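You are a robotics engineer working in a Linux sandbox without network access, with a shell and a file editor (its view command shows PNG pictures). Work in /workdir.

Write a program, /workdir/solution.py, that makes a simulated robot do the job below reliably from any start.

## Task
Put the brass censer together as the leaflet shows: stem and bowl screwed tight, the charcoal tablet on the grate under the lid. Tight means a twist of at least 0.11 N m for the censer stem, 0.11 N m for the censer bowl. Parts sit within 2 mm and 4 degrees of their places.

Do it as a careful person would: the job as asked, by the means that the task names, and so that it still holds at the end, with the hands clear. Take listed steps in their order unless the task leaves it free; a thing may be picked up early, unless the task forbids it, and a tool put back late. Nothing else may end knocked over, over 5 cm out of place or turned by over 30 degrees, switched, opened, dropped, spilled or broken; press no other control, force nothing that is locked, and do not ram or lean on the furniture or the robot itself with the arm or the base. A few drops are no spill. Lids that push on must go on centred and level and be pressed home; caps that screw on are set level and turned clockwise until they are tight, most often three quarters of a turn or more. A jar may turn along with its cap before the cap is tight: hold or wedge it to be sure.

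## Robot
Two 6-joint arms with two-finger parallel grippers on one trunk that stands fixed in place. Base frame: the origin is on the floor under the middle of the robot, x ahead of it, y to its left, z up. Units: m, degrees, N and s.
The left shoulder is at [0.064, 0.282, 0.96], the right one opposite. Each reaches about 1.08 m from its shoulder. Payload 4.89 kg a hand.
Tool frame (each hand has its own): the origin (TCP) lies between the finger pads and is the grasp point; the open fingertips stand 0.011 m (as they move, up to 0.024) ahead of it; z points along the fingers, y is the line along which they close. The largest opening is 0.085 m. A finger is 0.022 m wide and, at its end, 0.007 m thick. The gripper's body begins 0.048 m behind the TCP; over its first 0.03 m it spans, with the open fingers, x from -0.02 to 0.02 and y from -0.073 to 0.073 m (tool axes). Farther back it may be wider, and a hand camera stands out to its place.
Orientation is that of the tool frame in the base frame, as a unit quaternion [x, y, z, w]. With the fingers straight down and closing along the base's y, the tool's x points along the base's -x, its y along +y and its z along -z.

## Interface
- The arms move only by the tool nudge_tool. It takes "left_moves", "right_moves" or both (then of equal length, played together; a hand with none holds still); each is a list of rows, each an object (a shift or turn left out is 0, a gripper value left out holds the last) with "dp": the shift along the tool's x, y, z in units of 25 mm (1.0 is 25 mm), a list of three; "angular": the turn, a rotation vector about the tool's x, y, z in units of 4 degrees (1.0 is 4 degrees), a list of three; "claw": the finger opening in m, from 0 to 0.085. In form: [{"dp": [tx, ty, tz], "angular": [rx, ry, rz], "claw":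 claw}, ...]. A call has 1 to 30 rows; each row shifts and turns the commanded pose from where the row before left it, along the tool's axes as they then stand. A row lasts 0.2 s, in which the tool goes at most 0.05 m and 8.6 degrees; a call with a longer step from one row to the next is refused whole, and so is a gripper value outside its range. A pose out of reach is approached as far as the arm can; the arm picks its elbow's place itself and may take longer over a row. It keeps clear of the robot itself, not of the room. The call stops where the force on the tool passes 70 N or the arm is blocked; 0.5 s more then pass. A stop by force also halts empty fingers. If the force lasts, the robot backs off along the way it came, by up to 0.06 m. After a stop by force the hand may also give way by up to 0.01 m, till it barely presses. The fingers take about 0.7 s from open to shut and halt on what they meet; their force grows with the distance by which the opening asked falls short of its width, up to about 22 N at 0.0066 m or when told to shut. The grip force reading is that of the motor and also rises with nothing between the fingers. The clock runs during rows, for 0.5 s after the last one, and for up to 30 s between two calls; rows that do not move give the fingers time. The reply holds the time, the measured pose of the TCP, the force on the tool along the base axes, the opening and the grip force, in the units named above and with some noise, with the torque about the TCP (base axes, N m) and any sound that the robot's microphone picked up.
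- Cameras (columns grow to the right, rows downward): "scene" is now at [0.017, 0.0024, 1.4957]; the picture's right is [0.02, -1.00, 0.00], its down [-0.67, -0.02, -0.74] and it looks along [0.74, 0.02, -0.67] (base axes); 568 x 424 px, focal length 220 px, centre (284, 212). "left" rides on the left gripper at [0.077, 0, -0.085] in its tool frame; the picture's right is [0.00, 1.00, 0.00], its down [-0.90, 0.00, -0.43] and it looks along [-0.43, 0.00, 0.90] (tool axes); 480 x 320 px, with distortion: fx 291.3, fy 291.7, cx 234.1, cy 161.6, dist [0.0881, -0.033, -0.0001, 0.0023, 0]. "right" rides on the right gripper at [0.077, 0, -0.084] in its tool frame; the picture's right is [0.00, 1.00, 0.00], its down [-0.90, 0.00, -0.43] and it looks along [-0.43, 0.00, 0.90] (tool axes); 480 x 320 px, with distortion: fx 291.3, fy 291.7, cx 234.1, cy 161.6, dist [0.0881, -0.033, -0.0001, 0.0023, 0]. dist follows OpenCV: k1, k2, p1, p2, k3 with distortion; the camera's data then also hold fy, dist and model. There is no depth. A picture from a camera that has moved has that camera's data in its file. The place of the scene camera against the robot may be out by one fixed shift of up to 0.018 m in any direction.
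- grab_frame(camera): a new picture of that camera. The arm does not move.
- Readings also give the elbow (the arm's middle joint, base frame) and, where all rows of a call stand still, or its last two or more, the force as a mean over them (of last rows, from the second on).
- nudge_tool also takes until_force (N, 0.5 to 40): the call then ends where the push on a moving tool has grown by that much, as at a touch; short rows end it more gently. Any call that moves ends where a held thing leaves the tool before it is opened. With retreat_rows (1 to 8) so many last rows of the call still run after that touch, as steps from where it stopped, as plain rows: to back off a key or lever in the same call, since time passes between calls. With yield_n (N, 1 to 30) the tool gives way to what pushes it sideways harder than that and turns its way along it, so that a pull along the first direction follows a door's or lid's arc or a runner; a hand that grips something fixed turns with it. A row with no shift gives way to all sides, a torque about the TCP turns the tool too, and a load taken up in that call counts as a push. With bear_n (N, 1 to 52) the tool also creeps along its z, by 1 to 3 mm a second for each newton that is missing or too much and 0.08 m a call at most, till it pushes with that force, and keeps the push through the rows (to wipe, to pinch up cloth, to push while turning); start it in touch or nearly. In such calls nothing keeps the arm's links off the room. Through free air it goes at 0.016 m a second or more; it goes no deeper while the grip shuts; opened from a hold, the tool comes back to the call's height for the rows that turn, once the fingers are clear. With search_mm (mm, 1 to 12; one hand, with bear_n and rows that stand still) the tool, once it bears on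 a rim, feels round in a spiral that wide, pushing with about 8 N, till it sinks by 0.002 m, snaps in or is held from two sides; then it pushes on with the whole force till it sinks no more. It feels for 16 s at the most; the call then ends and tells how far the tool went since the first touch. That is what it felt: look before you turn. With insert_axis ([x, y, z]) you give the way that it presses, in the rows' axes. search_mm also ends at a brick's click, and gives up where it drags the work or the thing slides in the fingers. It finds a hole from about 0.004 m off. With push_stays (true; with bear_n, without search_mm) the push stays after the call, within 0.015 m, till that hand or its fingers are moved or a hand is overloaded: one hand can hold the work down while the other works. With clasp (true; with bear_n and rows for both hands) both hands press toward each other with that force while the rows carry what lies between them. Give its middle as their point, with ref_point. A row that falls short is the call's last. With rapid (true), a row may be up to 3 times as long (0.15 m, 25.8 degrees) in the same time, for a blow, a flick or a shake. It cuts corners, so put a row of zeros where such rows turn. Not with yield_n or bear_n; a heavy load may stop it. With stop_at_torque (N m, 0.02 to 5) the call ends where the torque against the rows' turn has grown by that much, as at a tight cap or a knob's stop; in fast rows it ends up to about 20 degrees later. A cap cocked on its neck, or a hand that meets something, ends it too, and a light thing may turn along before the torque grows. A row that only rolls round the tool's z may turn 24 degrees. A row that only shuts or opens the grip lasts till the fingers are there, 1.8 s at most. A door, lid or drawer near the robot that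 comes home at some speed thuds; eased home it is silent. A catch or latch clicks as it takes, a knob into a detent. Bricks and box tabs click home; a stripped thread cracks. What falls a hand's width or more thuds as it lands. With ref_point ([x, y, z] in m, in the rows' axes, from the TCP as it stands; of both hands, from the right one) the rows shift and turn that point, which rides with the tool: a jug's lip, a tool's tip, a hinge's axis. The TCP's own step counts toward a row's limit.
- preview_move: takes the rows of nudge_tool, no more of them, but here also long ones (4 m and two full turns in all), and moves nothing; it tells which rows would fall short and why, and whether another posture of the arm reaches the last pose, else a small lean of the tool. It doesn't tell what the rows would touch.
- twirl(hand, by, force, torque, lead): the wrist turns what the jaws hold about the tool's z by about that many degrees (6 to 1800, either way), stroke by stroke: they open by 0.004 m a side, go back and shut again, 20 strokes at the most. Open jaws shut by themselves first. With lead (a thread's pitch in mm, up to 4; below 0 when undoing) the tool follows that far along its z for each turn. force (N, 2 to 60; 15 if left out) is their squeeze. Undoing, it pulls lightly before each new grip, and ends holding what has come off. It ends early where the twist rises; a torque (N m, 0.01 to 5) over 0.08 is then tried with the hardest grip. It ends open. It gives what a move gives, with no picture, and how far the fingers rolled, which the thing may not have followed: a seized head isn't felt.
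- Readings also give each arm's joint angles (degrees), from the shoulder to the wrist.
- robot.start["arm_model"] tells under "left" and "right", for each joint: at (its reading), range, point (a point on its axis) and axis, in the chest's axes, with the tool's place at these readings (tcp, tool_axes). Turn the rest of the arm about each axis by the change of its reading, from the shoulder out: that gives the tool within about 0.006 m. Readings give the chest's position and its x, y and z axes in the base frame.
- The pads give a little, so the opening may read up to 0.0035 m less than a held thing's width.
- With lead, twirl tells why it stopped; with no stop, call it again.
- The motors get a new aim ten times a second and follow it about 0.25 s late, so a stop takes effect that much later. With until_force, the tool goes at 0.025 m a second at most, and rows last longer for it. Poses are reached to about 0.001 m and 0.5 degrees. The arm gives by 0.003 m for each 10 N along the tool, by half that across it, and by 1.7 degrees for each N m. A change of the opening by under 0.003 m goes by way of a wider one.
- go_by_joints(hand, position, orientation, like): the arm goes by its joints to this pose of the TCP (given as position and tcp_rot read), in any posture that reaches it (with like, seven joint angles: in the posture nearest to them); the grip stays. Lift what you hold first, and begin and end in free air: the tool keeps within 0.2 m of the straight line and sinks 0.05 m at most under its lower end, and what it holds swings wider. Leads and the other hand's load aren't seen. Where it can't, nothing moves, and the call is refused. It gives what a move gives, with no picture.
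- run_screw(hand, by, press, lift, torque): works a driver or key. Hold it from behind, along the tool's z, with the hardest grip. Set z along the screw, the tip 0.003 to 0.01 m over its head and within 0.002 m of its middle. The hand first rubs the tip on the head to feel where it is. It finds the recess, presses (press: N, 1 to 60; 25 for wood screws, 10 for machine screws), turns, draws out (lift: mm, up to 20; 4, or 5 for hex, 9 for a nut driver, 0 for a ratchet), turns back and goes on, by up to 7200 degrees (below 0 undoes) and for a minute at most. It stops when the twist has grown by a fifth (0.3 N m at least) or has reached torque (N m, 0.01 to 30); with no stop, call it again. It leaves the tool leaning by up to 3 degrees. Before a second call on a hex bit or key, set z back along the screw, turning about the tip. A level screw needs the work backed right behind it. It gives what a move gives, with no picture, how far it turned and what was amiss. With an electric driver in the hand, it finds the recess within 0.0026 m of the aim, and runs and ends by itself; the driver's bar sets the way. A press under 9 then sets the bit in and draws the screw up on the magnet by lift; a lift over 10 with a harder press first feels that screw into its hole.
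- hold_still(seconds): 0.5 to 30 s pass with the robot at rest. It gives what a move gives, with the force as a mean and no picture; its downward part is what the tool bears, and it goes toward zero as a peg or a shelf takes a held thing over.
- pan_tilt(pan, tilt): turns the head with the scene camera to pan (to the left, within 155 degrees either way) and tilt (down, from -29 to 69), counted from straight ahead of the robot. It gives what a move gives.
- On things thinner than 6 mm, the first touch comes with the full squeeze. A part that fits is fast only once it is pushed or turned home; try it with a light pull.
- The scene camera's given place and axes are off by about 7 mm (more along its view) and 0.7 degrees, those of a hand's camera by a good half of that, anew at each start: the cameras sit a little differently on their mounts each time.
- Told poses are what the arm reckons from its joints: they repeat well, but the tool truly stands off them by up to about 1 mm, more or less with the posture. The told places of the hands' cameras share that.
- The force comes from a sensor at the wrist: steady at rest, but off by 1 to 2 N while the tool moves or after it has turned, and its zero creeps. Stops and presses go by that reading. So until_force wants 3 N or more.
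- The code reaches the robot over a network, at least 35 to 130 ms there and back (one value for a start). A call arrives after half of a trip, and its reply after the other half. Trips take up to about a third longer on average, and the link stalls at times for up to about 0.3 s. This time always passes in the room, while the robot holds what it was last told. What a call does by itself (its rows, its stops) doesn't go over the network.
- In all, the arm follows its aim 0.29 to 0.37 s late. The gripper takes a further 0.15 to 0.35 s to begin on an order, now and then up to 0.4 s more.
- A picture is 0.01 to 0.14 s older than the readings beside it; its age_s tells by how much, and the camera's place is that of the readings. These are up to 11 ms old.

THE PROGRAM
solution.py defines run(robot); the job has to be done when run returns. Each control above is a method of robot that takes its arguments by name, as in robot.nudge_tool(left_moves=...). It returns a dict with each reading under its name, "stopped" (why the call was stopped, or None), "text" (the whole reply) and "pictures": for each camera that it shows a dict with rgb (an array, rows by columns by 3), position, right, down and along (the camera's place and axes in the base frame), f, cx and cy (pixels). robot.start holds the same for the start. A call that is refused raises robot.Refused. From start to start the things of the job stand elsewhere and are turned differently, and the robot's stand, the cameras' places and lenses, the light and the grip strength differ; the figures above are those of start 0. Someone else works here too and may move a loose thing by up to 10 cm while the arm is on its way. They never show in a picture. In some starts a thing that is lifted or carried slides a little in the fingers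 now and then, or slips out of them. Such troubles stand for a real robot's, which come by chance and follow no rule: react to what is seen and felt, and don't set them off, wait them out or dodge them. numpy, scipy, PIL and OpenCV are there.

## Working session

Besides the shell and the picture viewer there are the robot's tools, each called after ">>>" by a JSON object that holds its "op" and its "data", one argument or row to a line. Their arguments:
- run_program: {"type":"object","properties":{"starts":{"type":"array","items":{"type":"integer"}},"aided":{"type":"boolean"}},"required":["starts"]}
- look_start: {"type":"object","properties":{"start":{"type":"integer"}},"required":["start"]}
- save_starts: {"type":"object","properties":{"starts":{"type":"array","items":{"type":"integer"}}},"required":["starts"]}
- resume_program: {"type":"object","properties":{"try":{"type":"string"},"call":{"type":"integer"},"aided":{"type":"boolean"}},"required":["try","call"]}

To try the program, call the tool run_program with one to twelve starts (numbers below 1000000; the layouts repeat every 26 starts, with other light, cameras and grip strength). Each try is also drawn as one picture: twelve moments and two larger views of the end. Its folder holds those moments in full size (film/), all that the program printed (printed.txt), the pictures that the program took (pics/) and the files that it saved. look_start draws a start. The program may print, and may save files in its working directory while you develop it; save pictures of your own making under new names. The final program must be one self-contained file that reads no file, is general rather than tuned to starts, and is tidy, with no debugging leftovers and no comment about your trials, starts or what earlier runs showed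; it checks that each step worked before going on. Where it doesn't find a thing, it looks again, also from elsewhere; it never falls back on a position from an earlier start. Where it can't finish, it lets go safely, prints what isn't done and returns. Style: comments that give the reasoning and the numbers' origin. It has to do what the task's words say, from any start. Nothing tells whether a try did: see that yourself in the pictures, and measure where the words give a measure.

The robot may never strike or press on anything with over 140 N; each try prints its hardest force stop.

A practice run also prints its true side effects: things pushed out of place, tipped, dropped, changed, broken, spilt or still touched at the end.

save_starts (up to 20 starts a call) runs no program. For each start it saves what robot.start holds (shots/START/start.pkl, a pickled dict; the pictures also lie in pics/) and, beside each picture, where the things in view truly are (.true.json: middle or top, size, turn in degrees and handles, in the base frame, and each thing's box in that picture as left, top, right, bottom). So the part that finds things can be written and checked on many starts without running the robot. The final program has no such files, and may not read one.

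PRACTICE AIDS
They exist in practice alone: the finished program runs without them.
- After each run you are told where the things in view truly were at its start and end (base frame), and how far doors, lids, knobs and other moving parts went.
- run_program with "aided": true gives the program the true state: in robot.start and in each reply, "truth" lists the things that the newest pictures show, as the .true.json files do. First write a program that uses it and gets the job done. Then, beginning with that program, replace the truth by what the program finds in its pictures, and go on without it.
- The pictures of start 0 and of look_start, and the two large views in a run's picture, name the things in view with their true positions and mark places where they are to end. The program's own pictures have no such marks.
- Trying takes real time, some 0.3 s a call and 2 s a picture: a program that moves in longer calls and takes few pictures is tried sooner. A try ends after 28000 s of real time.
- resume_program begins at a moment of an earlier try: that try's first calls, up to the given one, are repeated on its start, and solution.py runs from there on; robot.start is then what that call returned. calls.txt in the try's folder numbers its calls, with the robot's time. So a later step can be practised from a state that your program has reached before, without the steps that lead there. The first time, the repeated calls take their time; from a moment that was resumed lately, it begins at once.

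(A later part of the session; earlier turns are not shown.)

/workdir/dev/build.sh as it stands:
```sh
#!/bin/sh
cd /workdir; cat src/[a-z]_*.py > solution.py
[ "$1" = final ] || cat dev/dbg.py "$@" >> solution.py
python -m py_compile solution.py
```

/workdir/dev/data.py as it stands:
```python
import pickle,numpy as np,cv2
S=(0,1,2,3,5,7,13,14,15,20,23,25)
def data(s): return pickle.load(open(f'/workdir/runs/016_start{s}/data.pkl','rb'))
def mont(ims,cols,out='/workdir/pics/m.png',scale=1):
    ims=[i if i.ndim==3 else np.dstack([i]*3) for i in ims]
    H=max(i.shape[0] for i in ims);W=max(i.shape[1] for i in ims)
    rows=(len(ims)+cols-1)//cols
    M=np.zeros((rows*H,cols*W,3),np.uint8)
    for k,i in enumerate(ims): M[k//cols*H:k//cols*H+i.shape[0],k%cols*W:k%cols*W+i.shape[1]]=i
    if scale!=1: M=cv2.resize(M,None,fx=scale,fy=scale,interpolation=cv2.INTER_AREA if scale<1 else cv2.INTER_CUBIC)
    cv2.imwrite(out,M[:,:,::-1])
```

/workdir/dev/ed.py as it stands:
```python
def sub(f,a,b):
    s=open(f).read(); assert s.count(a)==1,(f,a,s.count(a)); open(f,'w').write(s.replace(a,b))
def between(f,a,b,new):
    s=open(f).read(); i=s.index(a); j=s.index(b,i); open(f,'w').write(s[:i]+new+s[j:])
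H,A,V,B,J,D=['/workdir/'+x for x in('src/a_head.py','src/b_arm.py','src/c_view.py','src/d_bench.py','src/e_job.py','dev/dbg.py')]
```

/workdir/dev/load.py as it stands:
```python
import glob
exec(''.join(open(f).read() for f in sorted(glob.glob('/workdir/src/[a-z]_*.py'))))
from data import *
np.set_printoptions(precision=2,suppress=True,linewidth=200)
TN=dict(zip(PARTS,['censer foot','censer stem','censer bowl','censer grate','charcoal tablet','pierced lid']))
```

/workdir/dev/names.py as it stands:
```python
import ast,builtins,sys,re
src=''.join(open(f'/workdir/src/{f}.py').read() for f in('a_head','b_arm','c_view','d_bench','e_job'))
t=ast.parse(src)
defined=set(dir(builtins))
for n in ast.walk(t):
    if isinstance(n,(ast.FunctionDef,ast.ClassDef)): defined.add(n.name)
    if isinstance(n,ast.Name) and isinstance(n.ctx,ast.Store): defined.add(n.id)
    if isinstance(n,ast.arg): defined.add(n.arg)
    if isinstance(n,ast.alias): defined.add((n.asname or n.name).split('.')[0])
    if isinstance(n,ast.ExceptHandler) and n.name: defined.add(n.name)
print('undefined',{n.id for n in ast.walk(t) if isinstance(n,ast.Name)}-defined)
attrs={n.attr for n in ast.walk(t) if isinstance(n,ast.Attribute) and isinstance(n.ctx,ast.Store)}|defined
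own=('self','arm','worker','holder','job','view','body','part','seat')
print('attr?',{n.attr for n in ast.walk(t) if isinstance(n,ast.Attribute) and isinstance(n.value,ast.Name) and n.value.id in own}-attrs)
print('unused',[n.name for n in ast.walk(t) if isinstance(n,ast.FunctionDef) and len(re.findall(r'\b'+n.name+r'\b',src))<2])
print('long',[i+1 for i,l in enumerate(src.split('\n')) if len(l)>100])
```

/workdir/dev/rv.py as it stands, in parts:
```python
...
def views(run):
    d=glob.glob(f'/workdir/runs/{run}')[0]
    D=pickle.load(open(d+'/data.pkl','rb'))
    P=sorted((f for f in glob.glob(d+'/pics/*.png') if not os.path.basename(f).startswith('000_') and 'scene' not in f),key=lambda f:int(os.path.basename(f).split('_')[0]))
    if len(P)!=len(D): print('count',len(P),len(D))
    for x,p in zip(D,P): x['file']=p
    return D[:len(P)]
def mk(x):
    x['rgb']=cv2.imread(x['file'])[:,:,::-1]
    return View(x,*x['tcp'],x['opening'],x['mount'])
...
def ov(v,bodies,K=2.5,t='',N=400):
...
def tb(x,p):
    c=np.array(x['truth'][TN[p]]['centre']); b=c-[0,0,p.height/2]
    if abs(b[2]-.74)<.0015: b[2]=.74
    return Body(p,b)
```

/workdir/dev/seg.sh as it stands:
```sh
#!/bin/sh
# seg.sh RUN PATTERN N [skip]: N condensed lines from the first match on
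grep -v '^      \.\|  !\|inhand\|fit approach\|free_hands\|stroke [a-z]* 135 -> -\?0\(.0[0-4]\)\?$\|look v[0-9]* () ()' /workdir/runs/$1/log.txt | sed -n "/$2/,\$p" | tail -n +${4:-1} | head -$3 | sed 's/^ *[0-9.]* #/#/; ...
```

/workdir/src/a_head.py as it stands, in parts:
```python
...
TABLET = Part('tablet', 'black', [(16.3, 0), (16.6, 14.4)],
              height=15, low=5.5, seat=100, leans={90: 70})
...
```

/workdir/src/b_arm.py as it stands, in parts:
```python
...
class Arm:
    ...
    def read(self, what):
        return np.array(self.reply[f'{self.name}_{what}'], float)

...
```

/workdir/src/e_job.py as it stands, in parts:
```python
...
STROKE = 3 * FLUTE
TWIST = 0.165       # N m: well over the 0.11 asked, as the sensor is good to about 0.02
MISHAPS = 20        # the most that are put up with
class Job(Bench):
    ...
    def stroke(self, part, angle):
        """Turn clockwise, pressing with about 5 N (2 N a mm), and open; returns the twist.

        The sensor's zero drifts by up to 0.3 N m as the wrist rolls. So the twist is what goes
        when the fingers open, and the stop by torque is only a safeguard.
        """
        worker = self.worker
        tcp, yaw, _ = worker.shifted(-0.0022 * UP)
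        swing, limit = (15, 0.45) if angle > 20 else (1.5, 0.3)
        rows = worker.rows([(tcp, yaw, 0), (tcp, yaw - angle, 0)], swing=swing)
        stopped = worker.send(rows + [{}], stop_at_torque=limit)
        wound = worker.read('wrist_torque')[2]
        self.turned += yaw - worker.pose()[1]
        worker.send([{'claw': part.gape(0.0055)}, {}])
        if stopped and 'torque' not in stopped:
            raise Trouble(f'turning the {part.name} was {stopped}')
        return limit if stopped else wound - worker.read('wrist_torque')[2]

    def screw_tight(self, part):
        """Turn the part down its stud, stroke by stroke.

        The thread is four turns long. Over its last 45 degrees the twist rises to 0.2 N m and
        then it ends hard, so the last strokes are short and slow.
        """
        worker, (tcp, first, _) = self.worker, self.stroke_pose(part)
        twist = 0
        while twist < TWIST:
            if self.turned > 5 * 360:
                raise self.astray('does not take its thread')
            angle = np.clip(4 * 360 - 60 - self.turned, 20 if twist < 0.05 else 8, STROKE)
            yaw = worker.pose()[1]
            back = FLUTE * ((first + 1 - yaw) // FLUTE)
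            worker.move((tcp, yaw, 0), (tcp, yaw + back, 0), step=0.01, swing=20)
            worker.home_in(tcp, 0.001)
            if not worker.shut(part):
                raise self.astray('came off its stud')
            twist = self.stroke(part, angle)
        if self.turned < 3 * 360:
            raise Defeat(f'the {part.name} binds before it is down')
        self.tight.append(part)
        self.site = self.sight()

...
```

```bash
cd /workdir; sh dev/seg.sh 028_start11 'Trying' 130 | grep -v 'fit sight\|stroke\|check_load'
```

```text
Trying again: the right arm did not arrive: stopped in row 13 (right hand): the held thing left the tool; the commanded 
#131 look v23 (bowl[736.7, 21.3, 741.1] L56 H151) ()
#131 >> unhold 
#135 >> stand_up bowl 
#139 look v24 (bowl[736.1, 19.9, 741.1] L56 H151) ()
#140 >> grip right bowl[736.1, 19.9, 741.1] L56 H151 
#142 fit grip v25 bowl[736.1, 19.9, 741.1] L56 H151 d [-0.9, 0.6, 0.2] 1
#144 >> set_down right {yaws:[-6514.8, 53485.2]}
#145 >> put_down right 
#149 look v26 (bowl[723.6, 139.4, 741.1] L56 H240) ()
#149 >> unhold 
#149 >> stand_up bowl 
#151 look v27 (bowl[723.7, 139.5, 741.1] L56 H239) ()
#152 >> grip right bowl[723.7, 139.5, 741.1] L56 H239 
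#154 fit grip v28 bowl[723.7, 139.5, 741.1] L56 H239 d [-0.5, -0.7, -0.3] 0.9
#156 >> set_down right {swing:50}
#157 >> put_down right 
#161 look v29 (bowl[702.6, 127.9, 741.1]) ()
#161 >> add bowl 
#161 >> unhold 
#161 >> hold 
#167 sight (0) -> [692.0, -11.4, 757.9]
#173 sight -> [690.4, -12.5, 759.3]
#175 look v33 (bowl[702.7, 128.6, 741.0]) ()
#175 >> grip right bowl[702.7, 128.5, 741.0] 
#177 fit grip v34 bowl[702.7, 128.5, 741.0] d [-0.3, -0.4, -0.2] 1
#194 lower [690.4, -12.5, 801.2] 0.0035 -> 0.0002133
#256 sight -> [690.3, -12.7, 794.1]
#256 >> add grate 
#258 look v40 (grate[744.9, -130.8, 741.2]) ()
#258 >> grip right grate[744.8, -130.8, 741.3] 
#260 fit grip v41 grate[744.8, -130.8, 741.3] d [-0.5, -0.5, -0.4] 1
#273 lower [690.3, -12.7, 830.0] 0.0057 -> -0.0001077
#279 sight -> [689.6, -12.4, 824.0]
#279 >> add tablet 
#281 look v47 (tablet[692.2, -213.7, 741.1]) ()
#281 >> grip right tablet[692.3, -213.7, 740.9] 
#283 fit grip v48 tablet[692.3, -213.7, 740.9] d [-0.9, 0.2, 0.1] 1
#287 truth grate [0.69, -0.012, 0.833] -87 0
#293 lower [689.9, -12.5, 843.9] 0.003 -> 0.0001094
#299 sight -> [690.1, -13.3, 841.4]
#299 >> add lid 
#301 look v54 (lid[900.8, -26.8, 740.0]) ()
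#301 >> grip right lid[900.8, -27.0, 739.4] 
#303 truth grate [0.69, -0.013, 0.833] -87 0
#303 fit grip v55 lid[900.8, -27.0, 739.4] d [0.1, 1.1, 0.4] 0.9545
#307 truth grate [0.69, -0.012, 0.833] -87 0
Trying again: the right arm did not arrive: stopped in row 19 (right hand): the held thing left the tool; the commanded 
#311 look v57 (lid[798.4, -40.3, 739.7]) ()
#315 sight -> [690.0, -13.0, 840.1]
#315 >> add lid 
#317 look v60 (lid[797.1, -41.4, 740.3]) ()
#317 >> grip right lid[797.0, -41.2, 740.6] 
#319 truth grate [0.69, -0.013, 0.833] -87 0
#319 fit grip v61 lid[797.0, -41.2, 740.6] d [-0.2, 0.5, 0.1] 1
#324 truth grate [0.69, -0.013, 0.833] -87 0
Trying again: the lid slipped in the fingers.
#328 >> set_down right 
#329 >> put_down right 
#334 look v65 (lid[721.2, -158.9, 740.2]) ()
#338 truth grate [0.69, -0.012, 0.833] -87 0
#338 sight -> [690.1, -13.0, 841.1]
#338 >> add lid 
#340 look v68 (lid[720.9, -158.7, 740.5]) ()
#340 >> grip right lid[720.9, -158.7, 740.4] 
#342 fit grip v69 lid[720.9, -158.7, 740.4] d [-0.7, -0.4, 0.1] 1
#353 lower [689.9, -12.5, 855.4] 0.018 -> 0.000292
#359 truth grate [0.69, -0.013, 0.833] -87 0
#359 sight -> [689.9, -12.9, 837.3]
#359 >> unhold 
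The is together.
#364 END
```

```bash
cd /workdir; grep -n -B8 -A3 'stroke bowl 135 -> 0.45' runs/028_start11/log.txt runs/028_start12/log.txt | cut -c26-200 | grep -v inhand; grep 'truth censer foot' runs/028_start10/log.txt | head -5
```

```text
282- 438.7 #194    ! {stopped:stopped in row 8 (right hand): the force on the tool changed by as much as }
284- 438.7 #194 lower [690.4, -12.5, 801.2] 0.0035 -> 0.0002133
285-      . 195 r 11 [0.6904, -0.0125, 0.837] 14.7 [-0.6, -3.5, 2.3] 0.09 0.0583 38.5
286- 440.7 #195    ! {stopped:stopped in row 5 (right hand): the torque grew by the amount asked; the com}
288-      . 196 r 2 [0.6904, -0.0126, 0.837] 14.5 [0.0, -3.4, 1.9] 0.1 0.0696 0.0
290: 442.2 #196 stroke bowl 135 -> 0.45
291-      . 197 r 5 [0.6905, -0.0126, 0.8333] -30.3 [-0.3, -0.5, 0.4] 0.0 0.0696 0.0
292-      . 198 r 1 [0.6904, -0.0126, 0.8334] -30.3 [-0.4, -0.4, 0.2] 0.0 0.0583 38.6
293-      . 199 r 11 [0.6906, -0.0128, 0.833] 104.6 [-2.0, -9.7, 9.1] 0.31 0.0583 38.2

188- 290.5 #137    ! {stopped:stopped in row 10 (left hand): the force on the tool changed by as much as }
190- 290.5 #137 lower [684.5, 250.1, 800.7] 0.0035 -> 0.0005042
191-      . 138 l 11 [0.6845, 0.2504, 0.8379] 12.4 [2.4, -2.3, 1.1] -0.05 0.0585 39.1
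192- 292.9 #138    ! {stopped:stopped in row 7 (left hand): the torque grew by the amount asked; the comm}
194-      . 139 l 2 [0.6845, 0.2504, 0.8379] 12.4 [1.9, -2.0, 0.7] -0.02 0.0694 0.1
196: 294.5 #139 stroke bowl 135 -> 0.45
197-      . 140 l 5 [0.6847, 0.2501, 0.8331] 57.4 [0.7, -0.9, 0.3] -0.02 0.0694 0.0
198-      . 141 l 1 [0.6846, 0.2502, 0.8333] 57.3 [0.5, -0.4, 0.4] -0.01 0.0585 38.6
199-      . 142 l 11 [0.6848, 0.25, 0.8329] -77.8 [2.0, -3.7, 7.0] -0.01 0.0585 38.5
```

```bash
cd /workdir; for r in runs/023_start* runs/022_start* runs/021_start* runs/028*; do echo -n "$r: "; grep 'stroke [a-z]* ' $r/log.txt | awk '{printf "%s ", $7}' | sed 's/135 /./g' | cut -c1-150; echo; done; sed -n '/def stroke(/,/def screw_tight/p' dev/src_023/e_job.py; grep -n '^19[4-6]' runs/028_start11/calls.txt | cut -c1-600
```

```text
runs/023_start0: 
runs/023_start12: 
runs/023_start14: 
runs/023_start15:                       

runs/023_start17: 
runs/023_start2:                        

runs/023_start3:                        

runs/023_start4: 
runs/023_start6: 
runs/023_start7:                        

runs/022_start13:                       

runs/022_start15:                        

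runs/022_start2:                        

runs/022_start5:                       

runs/022_start7:                        

runs/022_start8:                        

runs/021_start0:                         

runs/021_start1:                       

runs/021_start13: 
runs/021_start14:                        

runs/021_start15: 
runs/021_start2: 
runs/021_start3:                       

runs/021_start4:                         

runs/021_start5: 
runs/021_start6:                       

runs/021_start7: 
runs/021_start8:                       

runs/028_start10: 0.03 0.02 0.03 0.02 0.02 0.03 0.01 0.01 0.03 0.03 0.02 0.03 0.08 0.12 0.17 0.03 0.03 0.02 0.01 0.01 0.02 0.01 0.02 0.02 0.02 0.03 0.03 0.07 0.13 0.17 

runs/028_start11: 0.03 0.04 0.03 0.02 0.01 0.02 0.02 0.02 0.02 0 0.01 0.03 0.07 0.12 0.2 0.45 0.02 0.04 0.02 0.03 0.03 0.02 0 0.02 0.03 0.04 0.01 0.07 0.12 0.18 

runs/028_start12: 0.04 0.03 0.03 0.03 0.02 0.02 0.02 0.01 0.01 0.03 0.02 0.03 0.06 0.12 0.2 0.45 0.04 0.01 0.03 0.03 0.02 0.04 0.01 0 0.03 0.02 0.03 0.08 0.14 0.17 

    def stroke(self, part):
        """Turn clockwise, pressing with about 5 N (2 N a mm), and open; tells if it met the seat.

        The thread is four turns long. Over its last 45 degrees the twist rises to 0.2 N m, and
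        then it ends hard, so the last 90 degrees go slowly enough to stop in time.
        """
        worker = self.worker
        tcp, first, _ = worker.shifted(-0.0022 * UP)
        fast = np.clip(4 * 360 - 90 - self.turned, 0, STROKE)
        met = worker.send(worker.rows([(tcp, first, 0), (tcp, first - fast, 0)], swing=15),
                          stop_at_torque=0.2)
        if not met and fast < STROKE - 5:
            met = worker.send(worker.rows([(tcp, first - STROKE, 0)], swing=4.6),
                              stop_at_torque=0.06)
        self.turned += first - worker.pose()[1]
        worker.send(worker.rows([worker.shifted(0.002 * UP * (not met))])
                    + [{'claw': part.gape(0.0055)}])
        return bool(met)

    def screw_tight(self, part):
194:194 438.7 s nudge_tool
195:195 440.7 s nudge_tool
196:196 442.2 s nudge_tool
```

```bash
cd /workdir; for r in runs/023_start* runs/022_start* runs/021_start* ; do grep 'stroke [a-z]* ' $r/log.txt | awk '{printf "%s", substr($6,1,1)}'; echo; done | grep F; grep -h -B3 'stroke [a-z]* -> True' runs/021_start0/log.txt runs/021_start4/log.txt | cut -c1-120 | head -24
```

```text
FFFFFFFFFFTFFFFFFFFFFT
TFFFFFFFFFTTFFFFFFFFFFT
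FFFFFFFFFFTTFFFFFFFFFFT
TFFFFFFFFFFTFFFFFFFFFFT
FFFFFFFFFFTFFFFFFFFFFT
FFFFFFFFFFTTFFFFFFFFFFT
TFFFFFFFFFFTFFFFFFFFFFT
FFFFFFFFFFTFFFFFFFFFFT
TFFFFFFFFFFTFFFFFFFFFFT
TFFFFFFFFFFTFFFFFFFFFFT
TFFFFFFFFFFTTFFFFFFFFFFT
FFFFFFFFFFTFFFFFFFFFFT
TFFFFFFFFFFTFFFFFFFFFFT
FFFFFFFFFFTFFFFFFFFFFT
TFFFFFFFFFFTTFFFFFFFFFFT
FFFFFFFFFFTFFFFFFFFFFT
FFFFFFFFFFTFFFFFFFFFFT
 178.9 #93    inhand stem [-0.0, 0.2, 1.9] 0
      . 94 l 2 [0.7307, 0.0503, 0.7947] 68.1 [0.8, 1.3, 0.3] 0.0 0.0352 0.1
 180.4 #94    inhand stem [0.1, 0.3, 1.9] 0
 180.4 #94 stroke stem -> True
--
      . 139 l 30 [0.7307, 0.05, 0.7887] 54.6 [0.4, 2.1, 1.2] -0.09 0.0228 21.9
 274.9 #139    ! {stopped:stopped in row 11 (left hand): the torque grew by the amount asked; the com}
      . 140 l 2 [0.7307, 0.05, 0.7887] 54.8 [0.7, 1.9, 0.9] -0.01 0.036 0.1
 276.4 #140 stroke stem -> True
--
 361.6 #194    inhand bowl [-0.7, 0.5, 1.6] 0
      . 195 l 2 [0.7307, 0.0492, 0.8377] 51.4 [0.4, 2.1, 1.3] -0.02 0.0696 0.0
 363.9 #195    inhand bowl [0.1, 1.1, 1.6] 0
 363.9 #195 stroke bowl -> True
--
      . 240 l 30 [0.73, 0.0492, 0.8341] 67.5 [0.7, 1.5, 1.4] -0.11 0.0576 21.4
 463.8 #240    ! {stopped:stopped in row 9 (left hand): the torque grew by the amount asked; the comm}
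      . 241 l 2 [0.7299, 0.0492, 0.8341] 67.7 [0.5, 1.2, 0.6] -0.02 0.0692 0.0
 465.4 #241 stroke bowl -> True
--
 156.3 #77    inhand stem [-0.7, 0.1, 2.0] 0
      . 78 r 2 [0.6911, 0.1709, 0.7943] 26.9 [-1.7, -1.4, -0.2] 0.02 0.0352 0.1
 157.8 #78    inhand stem [-0.8, 0.1, 1.9] 0
 157.8 #78 stroke stem -> True
```

```bash
cd /workdir; cat > /tmp/e.py <<'E'
import sys; sys.path.insert(0,'/workdir/dev')
from ed import *
sub(J,"""        return limit if stopped else wound - worker.read('wrist_torque')[2]
""","""        if stopped:     # a long stroke is also stopped by the jolt with which the thread catches
            return SNUG if angle > 20 else limit
        return wound - worker.read('wrist_torque')[2]
""")
sub(J,"angle = np.clip(4 * 360 - 60 - self.turned, 20 if twist < 0.05 else 8, STROKE)","angle = np.clip(4 * 360 - 60 - self.turned, 20, STROKE) if twist < SNUG else 8")
sub(J,"TWIST = 0.165  ","SNUG = 0.055        # N m: more than a thread takes while it runs freely\nTWIST = 0.165  ")
E
python /tmp/e.py; sh dev/build.sh; python dev/names.py; cp -r src dev/src_029
```

```text
undefined set()
attr? set()
unused ['run']
long []
```

>>> {"op": "run_program", "data": {
  "starts": [9,16,17,18,19,20,21,22,23,24,25,4],
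  "aided": true
}}

```text
start 9: the program ran to its end; ended at 617 s after 299 calls; force stops 0; side effects: none; picture: runs/029_start9/film.png
truly, at the start (base frame, m): censer foot middle [0.745, -0.016, 0.752], turned -97.0 degrees; censer grate middle [0.748, -0.106, 0.75], turned -124.0 degrees; charcoal tablet middle [0.956, -0.146, 0.747], turned 156.0 degrees; pierced lid middle [0.889, 0.073, 0.767], turned -69.0 degrees; censer stem middle [0.726, 0.089, 0.761], turned -131.0 degrees; censer bowl middle [0.798, 0.198, 0.758], turned 179.0 degrees
truly, at the end (base frame, m): censer foot middle [0.684, 0.252, 0.752], turned -65.0 degrees; censer grate middle [0.683, 0.251, 0.833], turned -99.0 degrees; charcoal tablet middle [0.683, 0.251, 0.848], turned -107.0 degrees; pierced lid middle [0.683, 0.252, 0.865], turned -59.0 degrees; censer stem middle [0.684, 0.252, 0.779], turned -32.0 degrees; censer bowl middle [0.684, 0.252, 0.811], turned -91.0 degrees; tape holder middle [0.786, 0.501, 0.791], turned -150.0 degrees
Trying again: the left arm did not arrive: stopped in row 12 (left hand): the held thing left the tool; the commanded pose is now the measured one.
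The censer is together.

start 16: the program ran to its end; ended at 3115 s after 1413 calls; force stops 0; side effects: none; picture: runs/029_start16/film.png
truly, at the start (base frame, m): censer foot middle [0.804, -0.091, 0.752], turned -90.0 degrees; censer grate middle [0.933, -0.165, 0.75], turned -73.0 degrees; charcoal tablet middle [0.775, 0.011, 0.747], turned 22.0 degrees; pierced lid middle [0.734, 0.124, 0.767], turned -39.0 degrees; censer stem middle [0.963, -0.015, 0.761], turned -19.0 degrees; censer bowl middle [0.875, 0.078, 0.758], turned 67.0 degrees
truly, at the end (base frame, m): censer foot middle [0.732, -0.154, 0.752], turned -90.0 degrees; censer grate middle [0.733, -0.154, 0.833], turned -67.0 degrees; charcoal tablet middle [0.733, -0.154, 0.848], turned 151.0 degrees; pierced lid middle [0.734, 0.124, 0.767], turned -39.0 degrees; censer stem middle [0.732, -0.154, 0.779], turned 68.0 degrees; censer bowl middle [0.732, -0.154, 0.811], turned 145.0 degrees
Trying again: the tablet is not to be seen on the censer.
Trying again: the right arm did not arrive: stopped in row 15 (right hand): the held thing left the tool; the commanded pose is now the measured one.
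Trying again: the tablet is not to be seen on the censer.
Trying again: the tablet is not to be seen on the censer.
Trying again: the tablet is not where it was seen.
Trying again: the tablet is not to be seen on the censer.
Trying again: the tablet is not to be seen on the censer.
Trying again: the tablet is not to be seen on the censer.
Trying again: the tablet is not to be seen on the censer.
Trying again: the tablet is not to be seen on the censer.
Trying again: the tablet slipped in the fingers.
Trying again: the tablet is not to be seen on the censer.
Trying again: the tablet slipped in the fingers.
Trying again: the tablet is not to be seen on the censer.
Trying again: the tablet is not where it was seen.
Trying again: the right arm did not arrive: stopped in row 18 (right hand): the held thing left the tool; the commanded pose is now the measured one.
Trying again: the tablet is not to be seen on the censer.
Trying again: the tablet slipped in the fingers.
Trying again: the tablet is not to be seen on the censer.
Trying again: the tablet is not where it was seen.
Stopped: too many mishaps.
Not done: tablet, lid.

start 17: the program ran to its end; ended at 570 s after 286 calls; force stops 0; side effects: none; picture: runs/029_start17/film.png
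truly, at the start (base frame, m): censer foot middle [0.704, -0.098, 0.752], turned -164.0 degrees; censer grate middle [0.829, 0.142, 0.75], turned -126.0 degrees; charcoal tablet middle [0.732, 0.113, 0.747], turned 57.0 degrees; pierced lid middle [0.833, -0.026, 0.767], turned 27.0 degrees; censer stem middle [0.63, 0.106, 0.761], turned 134.0 degrees; censer bowl middle [0.746, 0.038, 0.758], turned 4.0 degrees; long tape strip middle [0.705, 0.555, 0.827], its own corners [[0.706, 0.571, 0.845], [0.69, 0.562, 0.845], [0.703, 0.54, 0.809], [0.719, 0.549, 0.809]], 69% lying open; tape holder middle [0.736, 0.501, 0.791], turned -150.0 degrees
truly, at the end (base frame, m): censer foot middle [0.641, -0.101, 0.752], turned -166.0 degrees; censer grate middle [0.641, -0.101, 0.833], turned -148.0 degrees; charcoal tablet middle [0.64, -0.101, 0.848], turned 40.0 degrees; pierced lid middle [0.641, -0.101, 0.865], turned 16.0 degrees; censer stem middle [0.641, -0.101, 0.779], turned -124.0 degrees; censer bowl middle [0.641, -0.101, 0.811], turned 110.0 degrees; long tape strip middle [0.705, 0.555, 0.827], its own corners [[0.706, 0.571, 0.845], [0.69, 0.562, 0.845], [0.703, 0.54, 0.809], [0.719, 0.549, 0.809]], 69% lying open; tape holder middle [0.736, 0.501, 0.791], turned -150.0 degrees
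The censer is together.

start 18: the program ran to its end; ended at 674 s after 345 calls; force stops 0; side effects: none; picture: runs/029_start18/film.png
truly, at the start (base frame, m): censer foot middle [0.885, 0.246, 0.752], turned -40.0 degrees; censer grate middle [0.732, -0.005, 0.75], turned 78.0 degrees; charcoal tablet middle [0.798, 0.206, 0.747], turned 37.0 degrees; pierced lid middle [0.968, 0.024, 0.767], turned 178.0 degrees; censer stem middle [0.712, 0.225, 0.761], turned 0.0 degrees; censer bowl middle [0.823, 0.048, 0.758], turned -151.0 degrees; long tape strip middle [0.805, 0.605, 0.827], its own corners [[0.806, 0.621, 0.845], [0.79, 0.612, 0.845], [0.803, 0.59, 0.809], [0.819, 0.599, 0.809]], 69% lying open
truly, at the end (base frame, m): censer foot middle [0.73, 0.132, 0.752], turned -49.0 degrees; censer grate middle [0.729, 0.133, 0.833], turned 89.0 degrees; charcoal tablet middle [0.728, 0.133, 0.848], turned 30.0 degrees; pierced lid middle [0.729, 0.132, 0.865], turned 32.0 degrees; censer stem middle [0.73, 0.132, 0.779], turned 89.0 degrees; censer bowl middle [0.73, 0.132, 0.811], turned -49.0 degrees
The censer is together.

start 19: the program ran to its end; ended at 580 s after 280 calls; force stops 0; side effects: none; picture: runs/029_start19/film.png
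truly, at the start (base frame, m): censer foot middle [0.85, 0.037, 0.752], turned -175.0 degrees; censer grate middle [0.886, 0.179, 0.75], turned 8.0 degrees; charcoal tablet middle [0.695, 0.032, 0.747], turned 11.0 degrees; pierced lid middle [0.913, -0.076, 0.767], turned -120.0 degrees; censer stem middle [0.686, -0.029, 0.761], turned -78.0 degrees; censer bowl middle [0.862, 0.311, 0.758], turned 151.0 degrees; tape holder middle [0.736, 0.551, 0.791], turned -150.0 degrees; long tape strip middle [0.705, 0.605, 0.827], its own corners [[0.706, 0.621, 0.845], [0.69, 0.612, 0.845], [0.703, 0.59, 0.809], [0.719, 0.599, 0.809]], 69% lying open
truly, at the end (base frame, m): censer foot middle [0.634, 0.19, 0.752], turned -159.0 degrees; censer grate middle [0.634, 0.19, 0.833], turned 5.0 degrees; charcoal tablet middle [0.634, 0.19, 0.848], turned 22.0 degrees; pierced lid middle [0.633, 0.19, 0.865], turned 103.0 degrees; censer stem middle [0.634, 0.19, 0.779], turned 61.0 degrees; censer bowl middle [0.634, 0.19, 0.811], turned -126.0 degrees; tape holder middle [0.736, 0.551, 0.791], turned -150.0 degrees
The censer is together.

start 20: the program ran to its end; ended at 1773 s after 755 calls; force stops 0; side effects: none; picture: runs/029_start20/film.png
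truly, at the start (base frame, m): censer foot middle [0.738, -0.065, 0.752], turned 100.0 degrees; censer grate middle [0.847, 0.123, 0.75], turned 96.0 degrees; charcoal tablet middle [0.924, 0.133, 0.747], turned 172.0 degrees; pierced lid middle [0.633, -0.02, 0.767], turned -3.0 degrees; censer stem middle [0.781, 0.123, 0.761], turned -63.0 degrees; censer bowl middle [0.829, -0.057, 0.758], turned 156.0 degrees; long tape strip middle [0.705, 0.555, 0.827], its own corners [[0.706, 0.571, 0.845], [0.69, 0.562, 0.845], [0.703, 0.54, 0.809], [0.719, 0.549, 0.809]], 69% lying open; tape holder middle [0.736, 0.501, 0.791], turned -150.0 degrees
truly, at the end (base frame, m): censer foot middle [0.635, 0.209, 0.752], turned 122.0 degrees; censer grate middle [0.635, 0.21, 0.833], turned 102.0 degrees; pierced lid middle [0.633, -0.02, 0.767], turned -3.0 degrees; censer stem middle [0.635, 0.209, 0.779], turned 42.0 degrees; censer bowl middle [0.635, 0.209, 0.811], turned -97.0 degrees; long tape strip middle [0.705, 0.555, 0.827], its own corners [[0.706, 0.571, 0.845], [0.69, 0.562, 0.845], [0.703, 0.54, 0.809], [0.719, 0.549, 0.809]], 69% lying open; tape holder middle [0.736, 0.501, 0.791], turned -150.0 degrees
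Trying again: the left arm did not arrive: stopped in row 4 (left hand): the held thing left the tool; the commanded pose is now the measured one.
Trying again: the stem does not go onto its stud.
Trying again: the tablet slipped in the fingers.
Trying again: the tablet slipped in the fingers.
Trying again: the tablet is not where it was seen.
Trying again: the tablet is not where it was seen.
Trying again: the tablet is not where it was seen.
Trying again: the tablet is not where it was seen.
Trying again: the tablet is not where it was seen.
Trying again: the tablet is not where it was seen.
Trying again: the tablet is not where it was seen.
Trying again: the tablet is not where it was seen.
Trying again: the tablet is not where it was seen.
Trying again: the tablet is not where it was seen.
Trying again: the tablet is not where it was seen.
Trying again: the tablet is not where it was seen.
Trying again: the tablet is not where it was seen.
Trying again: the tablet is not where it was seen.
Trying again: the tablet is not where it was seen.
Trying again: the tablet is not where it was seen.
Stopped: too many mishaps.
Not done: tablet, lid.

start 21: the program ran to its end; ended at 583 s after 287 calls; force stops 0; side effects: none; picture: runs/029_start21/film.png
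truly, at the start (base frame, m): censer foot middle [0.817, 0.133, 0.752], turned -105.0 degrees; censer grate middle [0.751, -0.041, 0.75], turned 161.0 degrees; charcoal tablet middle [0.857, 0.229, 0.747], turned -146.0 degrees; pierced lid middle [0.88, -0.028, 0.767], turned -167.0 degrees; censer stem middle [0.955, 0.059, 0.761], turned 14.0 degrees; censer bowl middle [0.926, 0.15, 0.758], turned 68.0 degrees; tape holder middle [0.836, 0.551, 0.791], turned -150.0 degrees
truly, at the end (base frame, m): censer foot middle [0.736, 0.121, 0.752], turned -107.0 degrees; censer grate middle [0.736, 0.121, 0.833], turned 172.0 degrees; charcoal tablet middle [0.736, 0.12, 0.848], turned -156.0 degrees; pierced lid middle [0.736, 0.121, 0.865], turned 80.0 degrees; censer bowl middle [0.736, 0.121, 0.811], turned 163.0 degrees
The censer is together.

start 22: the program ran to its end; ended at 211 s after 106 calls; force stops 0; side effects: none; picture: runs/029_start22/film.png
truly, at the start (base frame, m): censer foot middle [0.797, 0.16, 0.752], turned -24.0 degrees; censer grate middle [0.863, 0.004, 0.75], turned -62.0 degrees; charcoal tablet middle [0.909, 0.3, 0.747], turned -67.0 degrees; pierced lid middle [0.894, 0.164, 0.767], turned -122.0 degrees; censer stem middle [0.759, 0.02, 0.761], turned -27.0 degrees; censer bowl middle [0.954, 0.03, 0.758], turned 86.0 degrees
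truly, at the end (base frame, m): censer foot middle [0.797, 0.16, 0.752], turned -24.0 degrees; censer grate middle [0.863, 0.004, 0.75], turned -62.0 degrees; charcoal tablet middle [0.909, 0.3, 0.747], turned -67.0 degrees; pierced lid middle [0.894, 0.164, 0.767], turned -122.0 degrees; censer stem middle [0.759, 0.02, 0.761], turned -27.0 degrees; censer bowl middle [0.941, 0.068, 0.761], turned 44.0 degrees
Trying again: the left arm did not arrive: stopped in row 9 (left hand): the held thing left the tool; the commanded pose is now the measured one.
Trying again: the bowl lies out of reach.
Trying again: the bowl lies out of reach.
Trying again: the bowl lies out of reach.
Trying again: the bowl lies out of reach.
Trying again: the bowl lies out of reach.
Trying again: the bowl lies out of reach.
Trying again: the bowl lies out of reach.
Trying again: the bowl lies out of reach.
Trying again: the bowl lies out of reach.
Trying again: the bowl lies out of reach.
Trying again: the bowl lies out of reach.
Trying again: the bowl lies out of reach.
Trying again: the bowl lies out of reach.
Trying again: the bowl lies out of reach.
Trying again: the bowl lies out of reach.
Trying again: the bowl lies out of reach.
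Trying again: the bowl lies out of reach.
Trying again: the bowl lies out of reach.
Trying again: the bowl lies out of reach.
Stopped: too many mishaps.
Not done: foot, stem, bowl, grate, tablet, lid.

start 23: the program ran to its end; ended at 967 s after 461 calls; force stops 0; side effects: none; picture: runs/029_start23/film.png
truly, at the start (base frame, m): censer foot middle [0.802, 0.109, 0.752], turned -98.0 degrees; censer grate middle [0.904, 0.264, 0.75], turned 3.0 degrees; charcoal tablet middle [0.68, 0.186, 0.747], turned 158.0 degrees; pierced lid middle [0.726, 0.01, 0.767], turned 121.0 degrees; censer stem middle [0.901, 0.052, 0.761], turned 155.0 degrees; censer bowl middle [0.88, 0.39, 0.758], turned 165.0 degrees; long tape strip middle [0.755, 0.655, 0.827], its own corners [[0.756, 0.671, 0.845], [0.74, 0.662, 0.845], [0.753, 0.64, 0.809], [0.769, 0.649, 0.809]], 69% lying open; tape holder middle [0.786, 0.601, 0.791], turned -150.0 degrees
truly, at the end (base frame, m): censer foot middle [0.685, 0.098, 0.752], turned -103.0 degrees; censer grate middle [0.684, 0.098, 0.833], turned 3.0 degrees; charcoal tablet middle [0.684, 0.098, 0.848], turned 151.0 degrees; pierced lid middle [0.685, 0.098, 0.865], turned 129.0 degrees; censer stem middle [0.685, 0.098, 0.779], turned 148.0 degrees; censer bowl middle [0.685, 0.098, 0.811], turned -78.0 degrees
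Trying again: the left arm did not arrive: stopped in row 11 (left hand): the held thing left the tool; the commanded pose is now the measured one.
Trying again: the left arm did not arrive: stopped in row 10 (left hand): the held thing left the tool; the commanded pose is now the measured one.
Trying again: the left arm did not arrive: stopped in row 10 (left hand): the held thing left the tool; the commanded pose is now the measured one.
Trying again: the lid does not go down to its seat.
Trying again: the lid slipped in the fingers.
The censer is together.

start 24: the program ran to its end; ended at 644 s after 309 calls; force stops 0; side effects: none; picture: runs/029_start24/film.png
truly, at the start (base frame, m): censer foot middle [0.832, -0.072, 0.752], turned 56.0 degrees; censer grate middle [0.771, 0.066, 0.75], turned -63.0 degrees; charcoal tablet middle [0.879, 0.1, 0.747], turned -40.0 degrees; pierced lid middle [0.937, -0.043, 0.767], turned -60.0 degrees; censer stem middle [0.842, 0.312, 0.761], turned 139.0 degrees; censer bowl middle [0.69, 0.261, 0.758], turned 12.0 degrees; long tape strip middle [0.755, 0.605, 0.827], its own corners [[0.756, 0.621, 0.845], [0.74, 0.612, 0.845], [0.753, 0.59, 0.809], [0.769, 0.599, 0.809]], 69% lying open; tape holder middle [0.786, 0.551, 0.791], turned -150.0 degrees
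truly, at the end (base frame, m): censer foot middle [0.689, 0.21, 0.752], turned -16.0 degrees; censer grate middle [0.689, 0.21, 0.833], turned -53.0 degrees; charcoal tablet middle [0.689, 0.21, 0.848], turned -35.0 degrees; pierced lid middle [0.688, 0.21, 0.865], turned 179.0 degrees; censer stem middle [0.689, 0.21, 0.779], turned -143.0 degrees; censer bowl middle [0.689, 0.21, 0.811], turned 96.0 degrees; tape holder middle [0.786, 0.551, 0.791], turned -150.0 degrees
The censer is together.

start 25: the program ran to its end; ended at 702 s after 360 calls; force stops 0; side effects: none; picture: runs/029_start25/film.png
truly, at the start (base frame, m): censer foot middle [0.685, -0.022, 0.752], turned 58.0 degrees; censer grate middle [0.705, -0.126, 0.75], turned 4.0 degrees; charcoal tablet middle [0.831, -0.159, 0.747], turned 0.0 degrees; pierced lid middle [0.951, -0.174, 0.767], turned -135.0 degrees; censer stem middle [0.808, -0.031, 0.761], turned 3.0 degrees; censer bowl middle [0.925, -0.051, 0.758], turned 13.0 degrees; long tape strip middle [0.755, 0.455, 0.827], its own corners [[0.756, 0.471, 0.845], [0.74, 0.462, 0.845], [0.753, 0.44, 0.809], [0.769, 0.449, 0.809]], 69% lying open; tape holder middle [0.786, 0.401, 0.791], turned -150.0 degrees
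truly, at the end (base frame, m): censer foot middle [0.675, 0.079, 0.752], turned 65.0 degrees; censer grate middle [0.675, 0.078, 0.833], turned 16.0 degrees; pierced lid middle [0.675, 0.079, 0.865], turned -11.0 degrees; censer stem middle [0.675, 0.079, 0.779], turned 59.0 degrees; censer bowl middle [0.675, 0.079, 0.811], turned 148.0 degrees; tape holder middle [0.786, 0.401, 0.791], turned -150.0 degrees
Trying again: the right arm did not arrive: stopped in row 17 (right hand): the held thing left the tool; the commanded pose is now the measured one.
Trying again: the right arm did not arrive: stopped in row 12 (right hand): the held thing left the tool; the commanded pose is now the measured one.
Trying again: the right arm did not arrive: stopped in row 7 (right hand): the held thing left the tool; the commanded pose is now the measured one.
Trying again: the right arm did not arrive: stopped in row 22 (right hand): the held thing left the tool; the commanded pose is now the measured one.
The censer is together.

start 4: the program ran to its end; ended at 648 s after 326 calls; force stops 0; side effects: none; picture: runs/029_start4/film.png
truly, at the start (base frame, m): censer foot middle [0.79, 0.104, 0.752], turned 28.0 degrees; censer grate middle [0.714, -0.007, 0.75], turned 145.0 degrees; charcoal tablet middle [0.713, -0.128, 0.747], turned 116.0 degrees; pierced lid middle [0.816, -0.09, 0.767], turned -158.0 degrees; censer stem middle [0.777, -0.186, 0.761], turned -37.0 degrees; censer bowl middle [0.693, 0.088, 0.758], turned -116.0 degrees; long tape strip middle [0.755, 0.505, 0.827], its own corners [[0.756, 0.521, 0.845], [0.74, 0.512, 0.845], [0.753, 0.49, 0.809], [0.769, 0.499, 0.809]], 69% lying open; tape holder middle [0.786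, 0.451, 0.791], turned -150.0 degrees
truly, at the end (base frame, m): censer foot middle [0.69, 0.171, 0.752], turned 34.0 degrees; pierced lid middle [0.691, 0.171, 0.865], turned -138.0 degrees; censer stem middle [0.69, 0.171, 0.779], turned 70.0 degrees; censer bowl middle [0.69, 0.171, 0.811], turned -51.0 degrees; tape holder middle [0.786, 0.451, 0.791], turned -150.0 degrees
Trying again: the foot slipped in the fingers.
Trying again: the stem slipped in the fingers.
Trying again: the bowl slipped in the fingers.
The censer is together.
```

```bash
cd /workdir; sh dev/seg.sh 029_start16 '>> add tablet' 22; grep -h 'fit sight.*tablet' runs/02[89]*/log.txt | awk '{printf "%s ", $NF}'; cat dev/show.py; cat dev/rv.py
```

```text
#265 >> add tablet 
#267 look v42 (tablet[775.1, 11.5, 741.5]) ()
#267 >> grip right tablet[775.0, 11.4, 741.8] 
#269 fit grip v43 tablet[775.0, 11.4, 741.8] d [0.3, -0.2, -0.1] 0.6667
#272 fit check_load v44 tablet[775.4, 10.9, 756.2] d [-0.0, -0.1, 0.0] 0.7955
#274 fit check_load v45 tablet[793.2, -157.7, 856.3] d [0.1, -0.0, -0.0] 1
#276 fit check_load v46 tablet[731.7, -157.7, 856.0] d [0.0, -0.0, 0.0] 0.5227
#283 lower [731.1, -157.1, 844.8] 0.003 -> -0.0002777
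#287 fit sight v47 tablet[731.1, -157.1, 841.8] d [0.8, -0.8, 0.4] 0.5333
#289 fit sight v48 tablet[731.1, -157.1, 841.8] d [-0.1, -2.4, 0.3] 0.3833
#289 >> astray is not to be seen on the 
Trying again: the tablet is not to be seen on the censer.
#295 look v51 (tablet[735.7, -158.5, 844.8] L90 H286) ()
#295 >> fetch tablet 
#297 look v52 (tablet[733.6, -157.7, 844.8] L90 H288) ()
#297 >> grip right tablet[733.6, -157.7, 844.8] L90 H288 
#299 fit grip v53 tablet[733.6, -157.7, 844.8] L90 H288 d [0.0, 0.0, 0.0] 0
#303 >> set_down right 
#304 >> put_down right 
#308 look v54 (tablet[860.3, -80.3, 741.5]) ()
#310 fit sight v55 grate[731.1, -157.1, 824.8] d [-0.3, 0.1, 0.0] 0.8833
#312 fit sight v56 grate[731.1, -157.1, 824.8] d [-0.3, 0.3, -1.4] 0.9
0.7333 0.7667 0.5667 0.75 0.5333 0.7 0.5667 0.7667 0.85 0.7167 0.5333 0.3833 0.5167 0.3833 0.6 0.3 0.5833 0.3167 0.55 0.3 0.6 0.2833 0.5 0.3 0.5667 0.3 0.5333 0.3167 0.5333 0.3167 0.5667 0.2667 0.5667 0.35 0.6667 0.8833 0.7333 0.8167 0.7167 0.8667 0.8667 0.6667 0.8333 0.8167 0.8167 0.8 0.8 0.8 0.7833 0.7167 0.6167 0.6833 0.65 0.6667 0.6333 0.7 0.6 0.8 0.7833 0.7667 from rv import *
import sys
ims=[]
for a in sys.argv[2:]:
    s,I=a.split(':'); D=views(f'{sys.argv[1]}_start{s}')
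    for i in I.split(','): ims.append(lab(D[int(i)],f'{s} v{i}'))
mont(ims,3,scale=.9)
from load import *
import os
def views(run):
    d=glob.glob(f'/workdir/runs/{run}')[0]
    D=pickle.load(open(d+'/data.pkl','rb'))
    P=sorted((f for f in glob.glob(d+'/pics/*.png') if not os.path.basename(f).startswith('000_') and 'scene' not in f),key=lambda f:int(os.path.basename(f).split('_')[0]))
    if len(P)!=len(D): print('count',len(P),len(D))
    for x,p in zip(D,P): x['file']=p
    return D[:len(P)]
def mk(x):
    x['rgb']=cv2.imread(x['file'])[:,:,::-1]
    return View(x,*x['tcp'],x['opening'],x['mount'])
def over(v,p,b,K=2.5,t='',N=320):
    u=v.project(b+[0,0,p.height/2]); M=np.array([[K,0,N/2-K*u[0]],[0,K,N/2-K*u[1]]]); im=cv2.warpAffine(v.rgb.astype(np.uint8),M,(N,N),flags=cv2.INTER_CUBIC)
    px=v.project(b+p.points); px=px[(px@NORMALS.T).argmax(0)]; e,ok=v.edges(px,p.colour,4)
    for q in px: cv2.circle(im,tuple(np.round(K*q+M[:,2]).astype(int)),1,(0,255,0),-1)
    for q in e[ok]: cv2.circle(im,tuple(np.round(K*q+M[:,2]).astype(int)),1,(255,0,0),-1)
    cv2.putText(im,t,(2,12),0,.45,(0,255,0)); return im
def lab(x,t):
    im=cv2.imread(x['file'])[:,:,::-1].copy(); cv2.putText(im,t,(2,14),0,.5,(0,255,0)); return im

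def ov(v,bodies,K=2.5,t='',N=400):
    u=v.project(bodies[0].middle); M=np.array([[K,0,N/2-K*u[0]],[0,K,N/2-K*u[1]]]); im=cv2.warpAffine(v.rgb.astype(np.uint8),M,(N,N),flags=cv2.INTER_CUBIC)
    for b,c in zip(bodies,[(0,255,0),(0,128,255),(255,0,255)]):
        px=v.project(b.points); px=px[(px@NORMALS.T).argmax(0)]
        for q in px: cv2.circle(im,tuple(np.round(K*q+M[:,2]).astype(int)),1,c,-1)
        if b is bodies[0]:
            e,ok=v.edges(px,b.part.colour,8)
            for q in e[ok]: cv2.circle(im,tuple(np.round(K*q+M[:,2]).astype(int)),1,(255,0,0),-1)
    cv2.putText(im,t,(2,12),0,.45,(0,255,0)); return im
def tb(x,p):
    c=np.array(x['truth'][TN[p]]['centre']); b=c-[0,0,p.height/2]
    if abs(b[2]-.74)<.0015: b[2]=.74
    return Body(p,b)
```

```bash
cd /workdir/dev; cat load.py; cat > v14.py <<'E'
from rv import *
D=views('029_start16'); ims=[]
for i in (43,46,47,48):
    x=D[i]; v=mk(x); b=tb(x,TABLET); ims.append(ov(v,[b],K=3,t=f'v{i}'))
for i in (47,48):
    x=D[i]; v=mk(x); v.rgb=np.clip(v.rgb*3,0,255); ims.append(ov(v,[tb(x,TABLET)],K=3))
mont(ims,3)
E
python v14.py
```

```text
import glob
exec(''.join(open(f).read() for f in sorted(glob.glob('/workdir/src/[a-z]_*.py'))))
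from data import *
np.set_printoptions(precision=2,suppress=True,linewidth=200)
TN=dict(zip(PARTS,['censer foot','censer stem','censer bowl','censer grate','charcoal tablet','pierced lid']))
```

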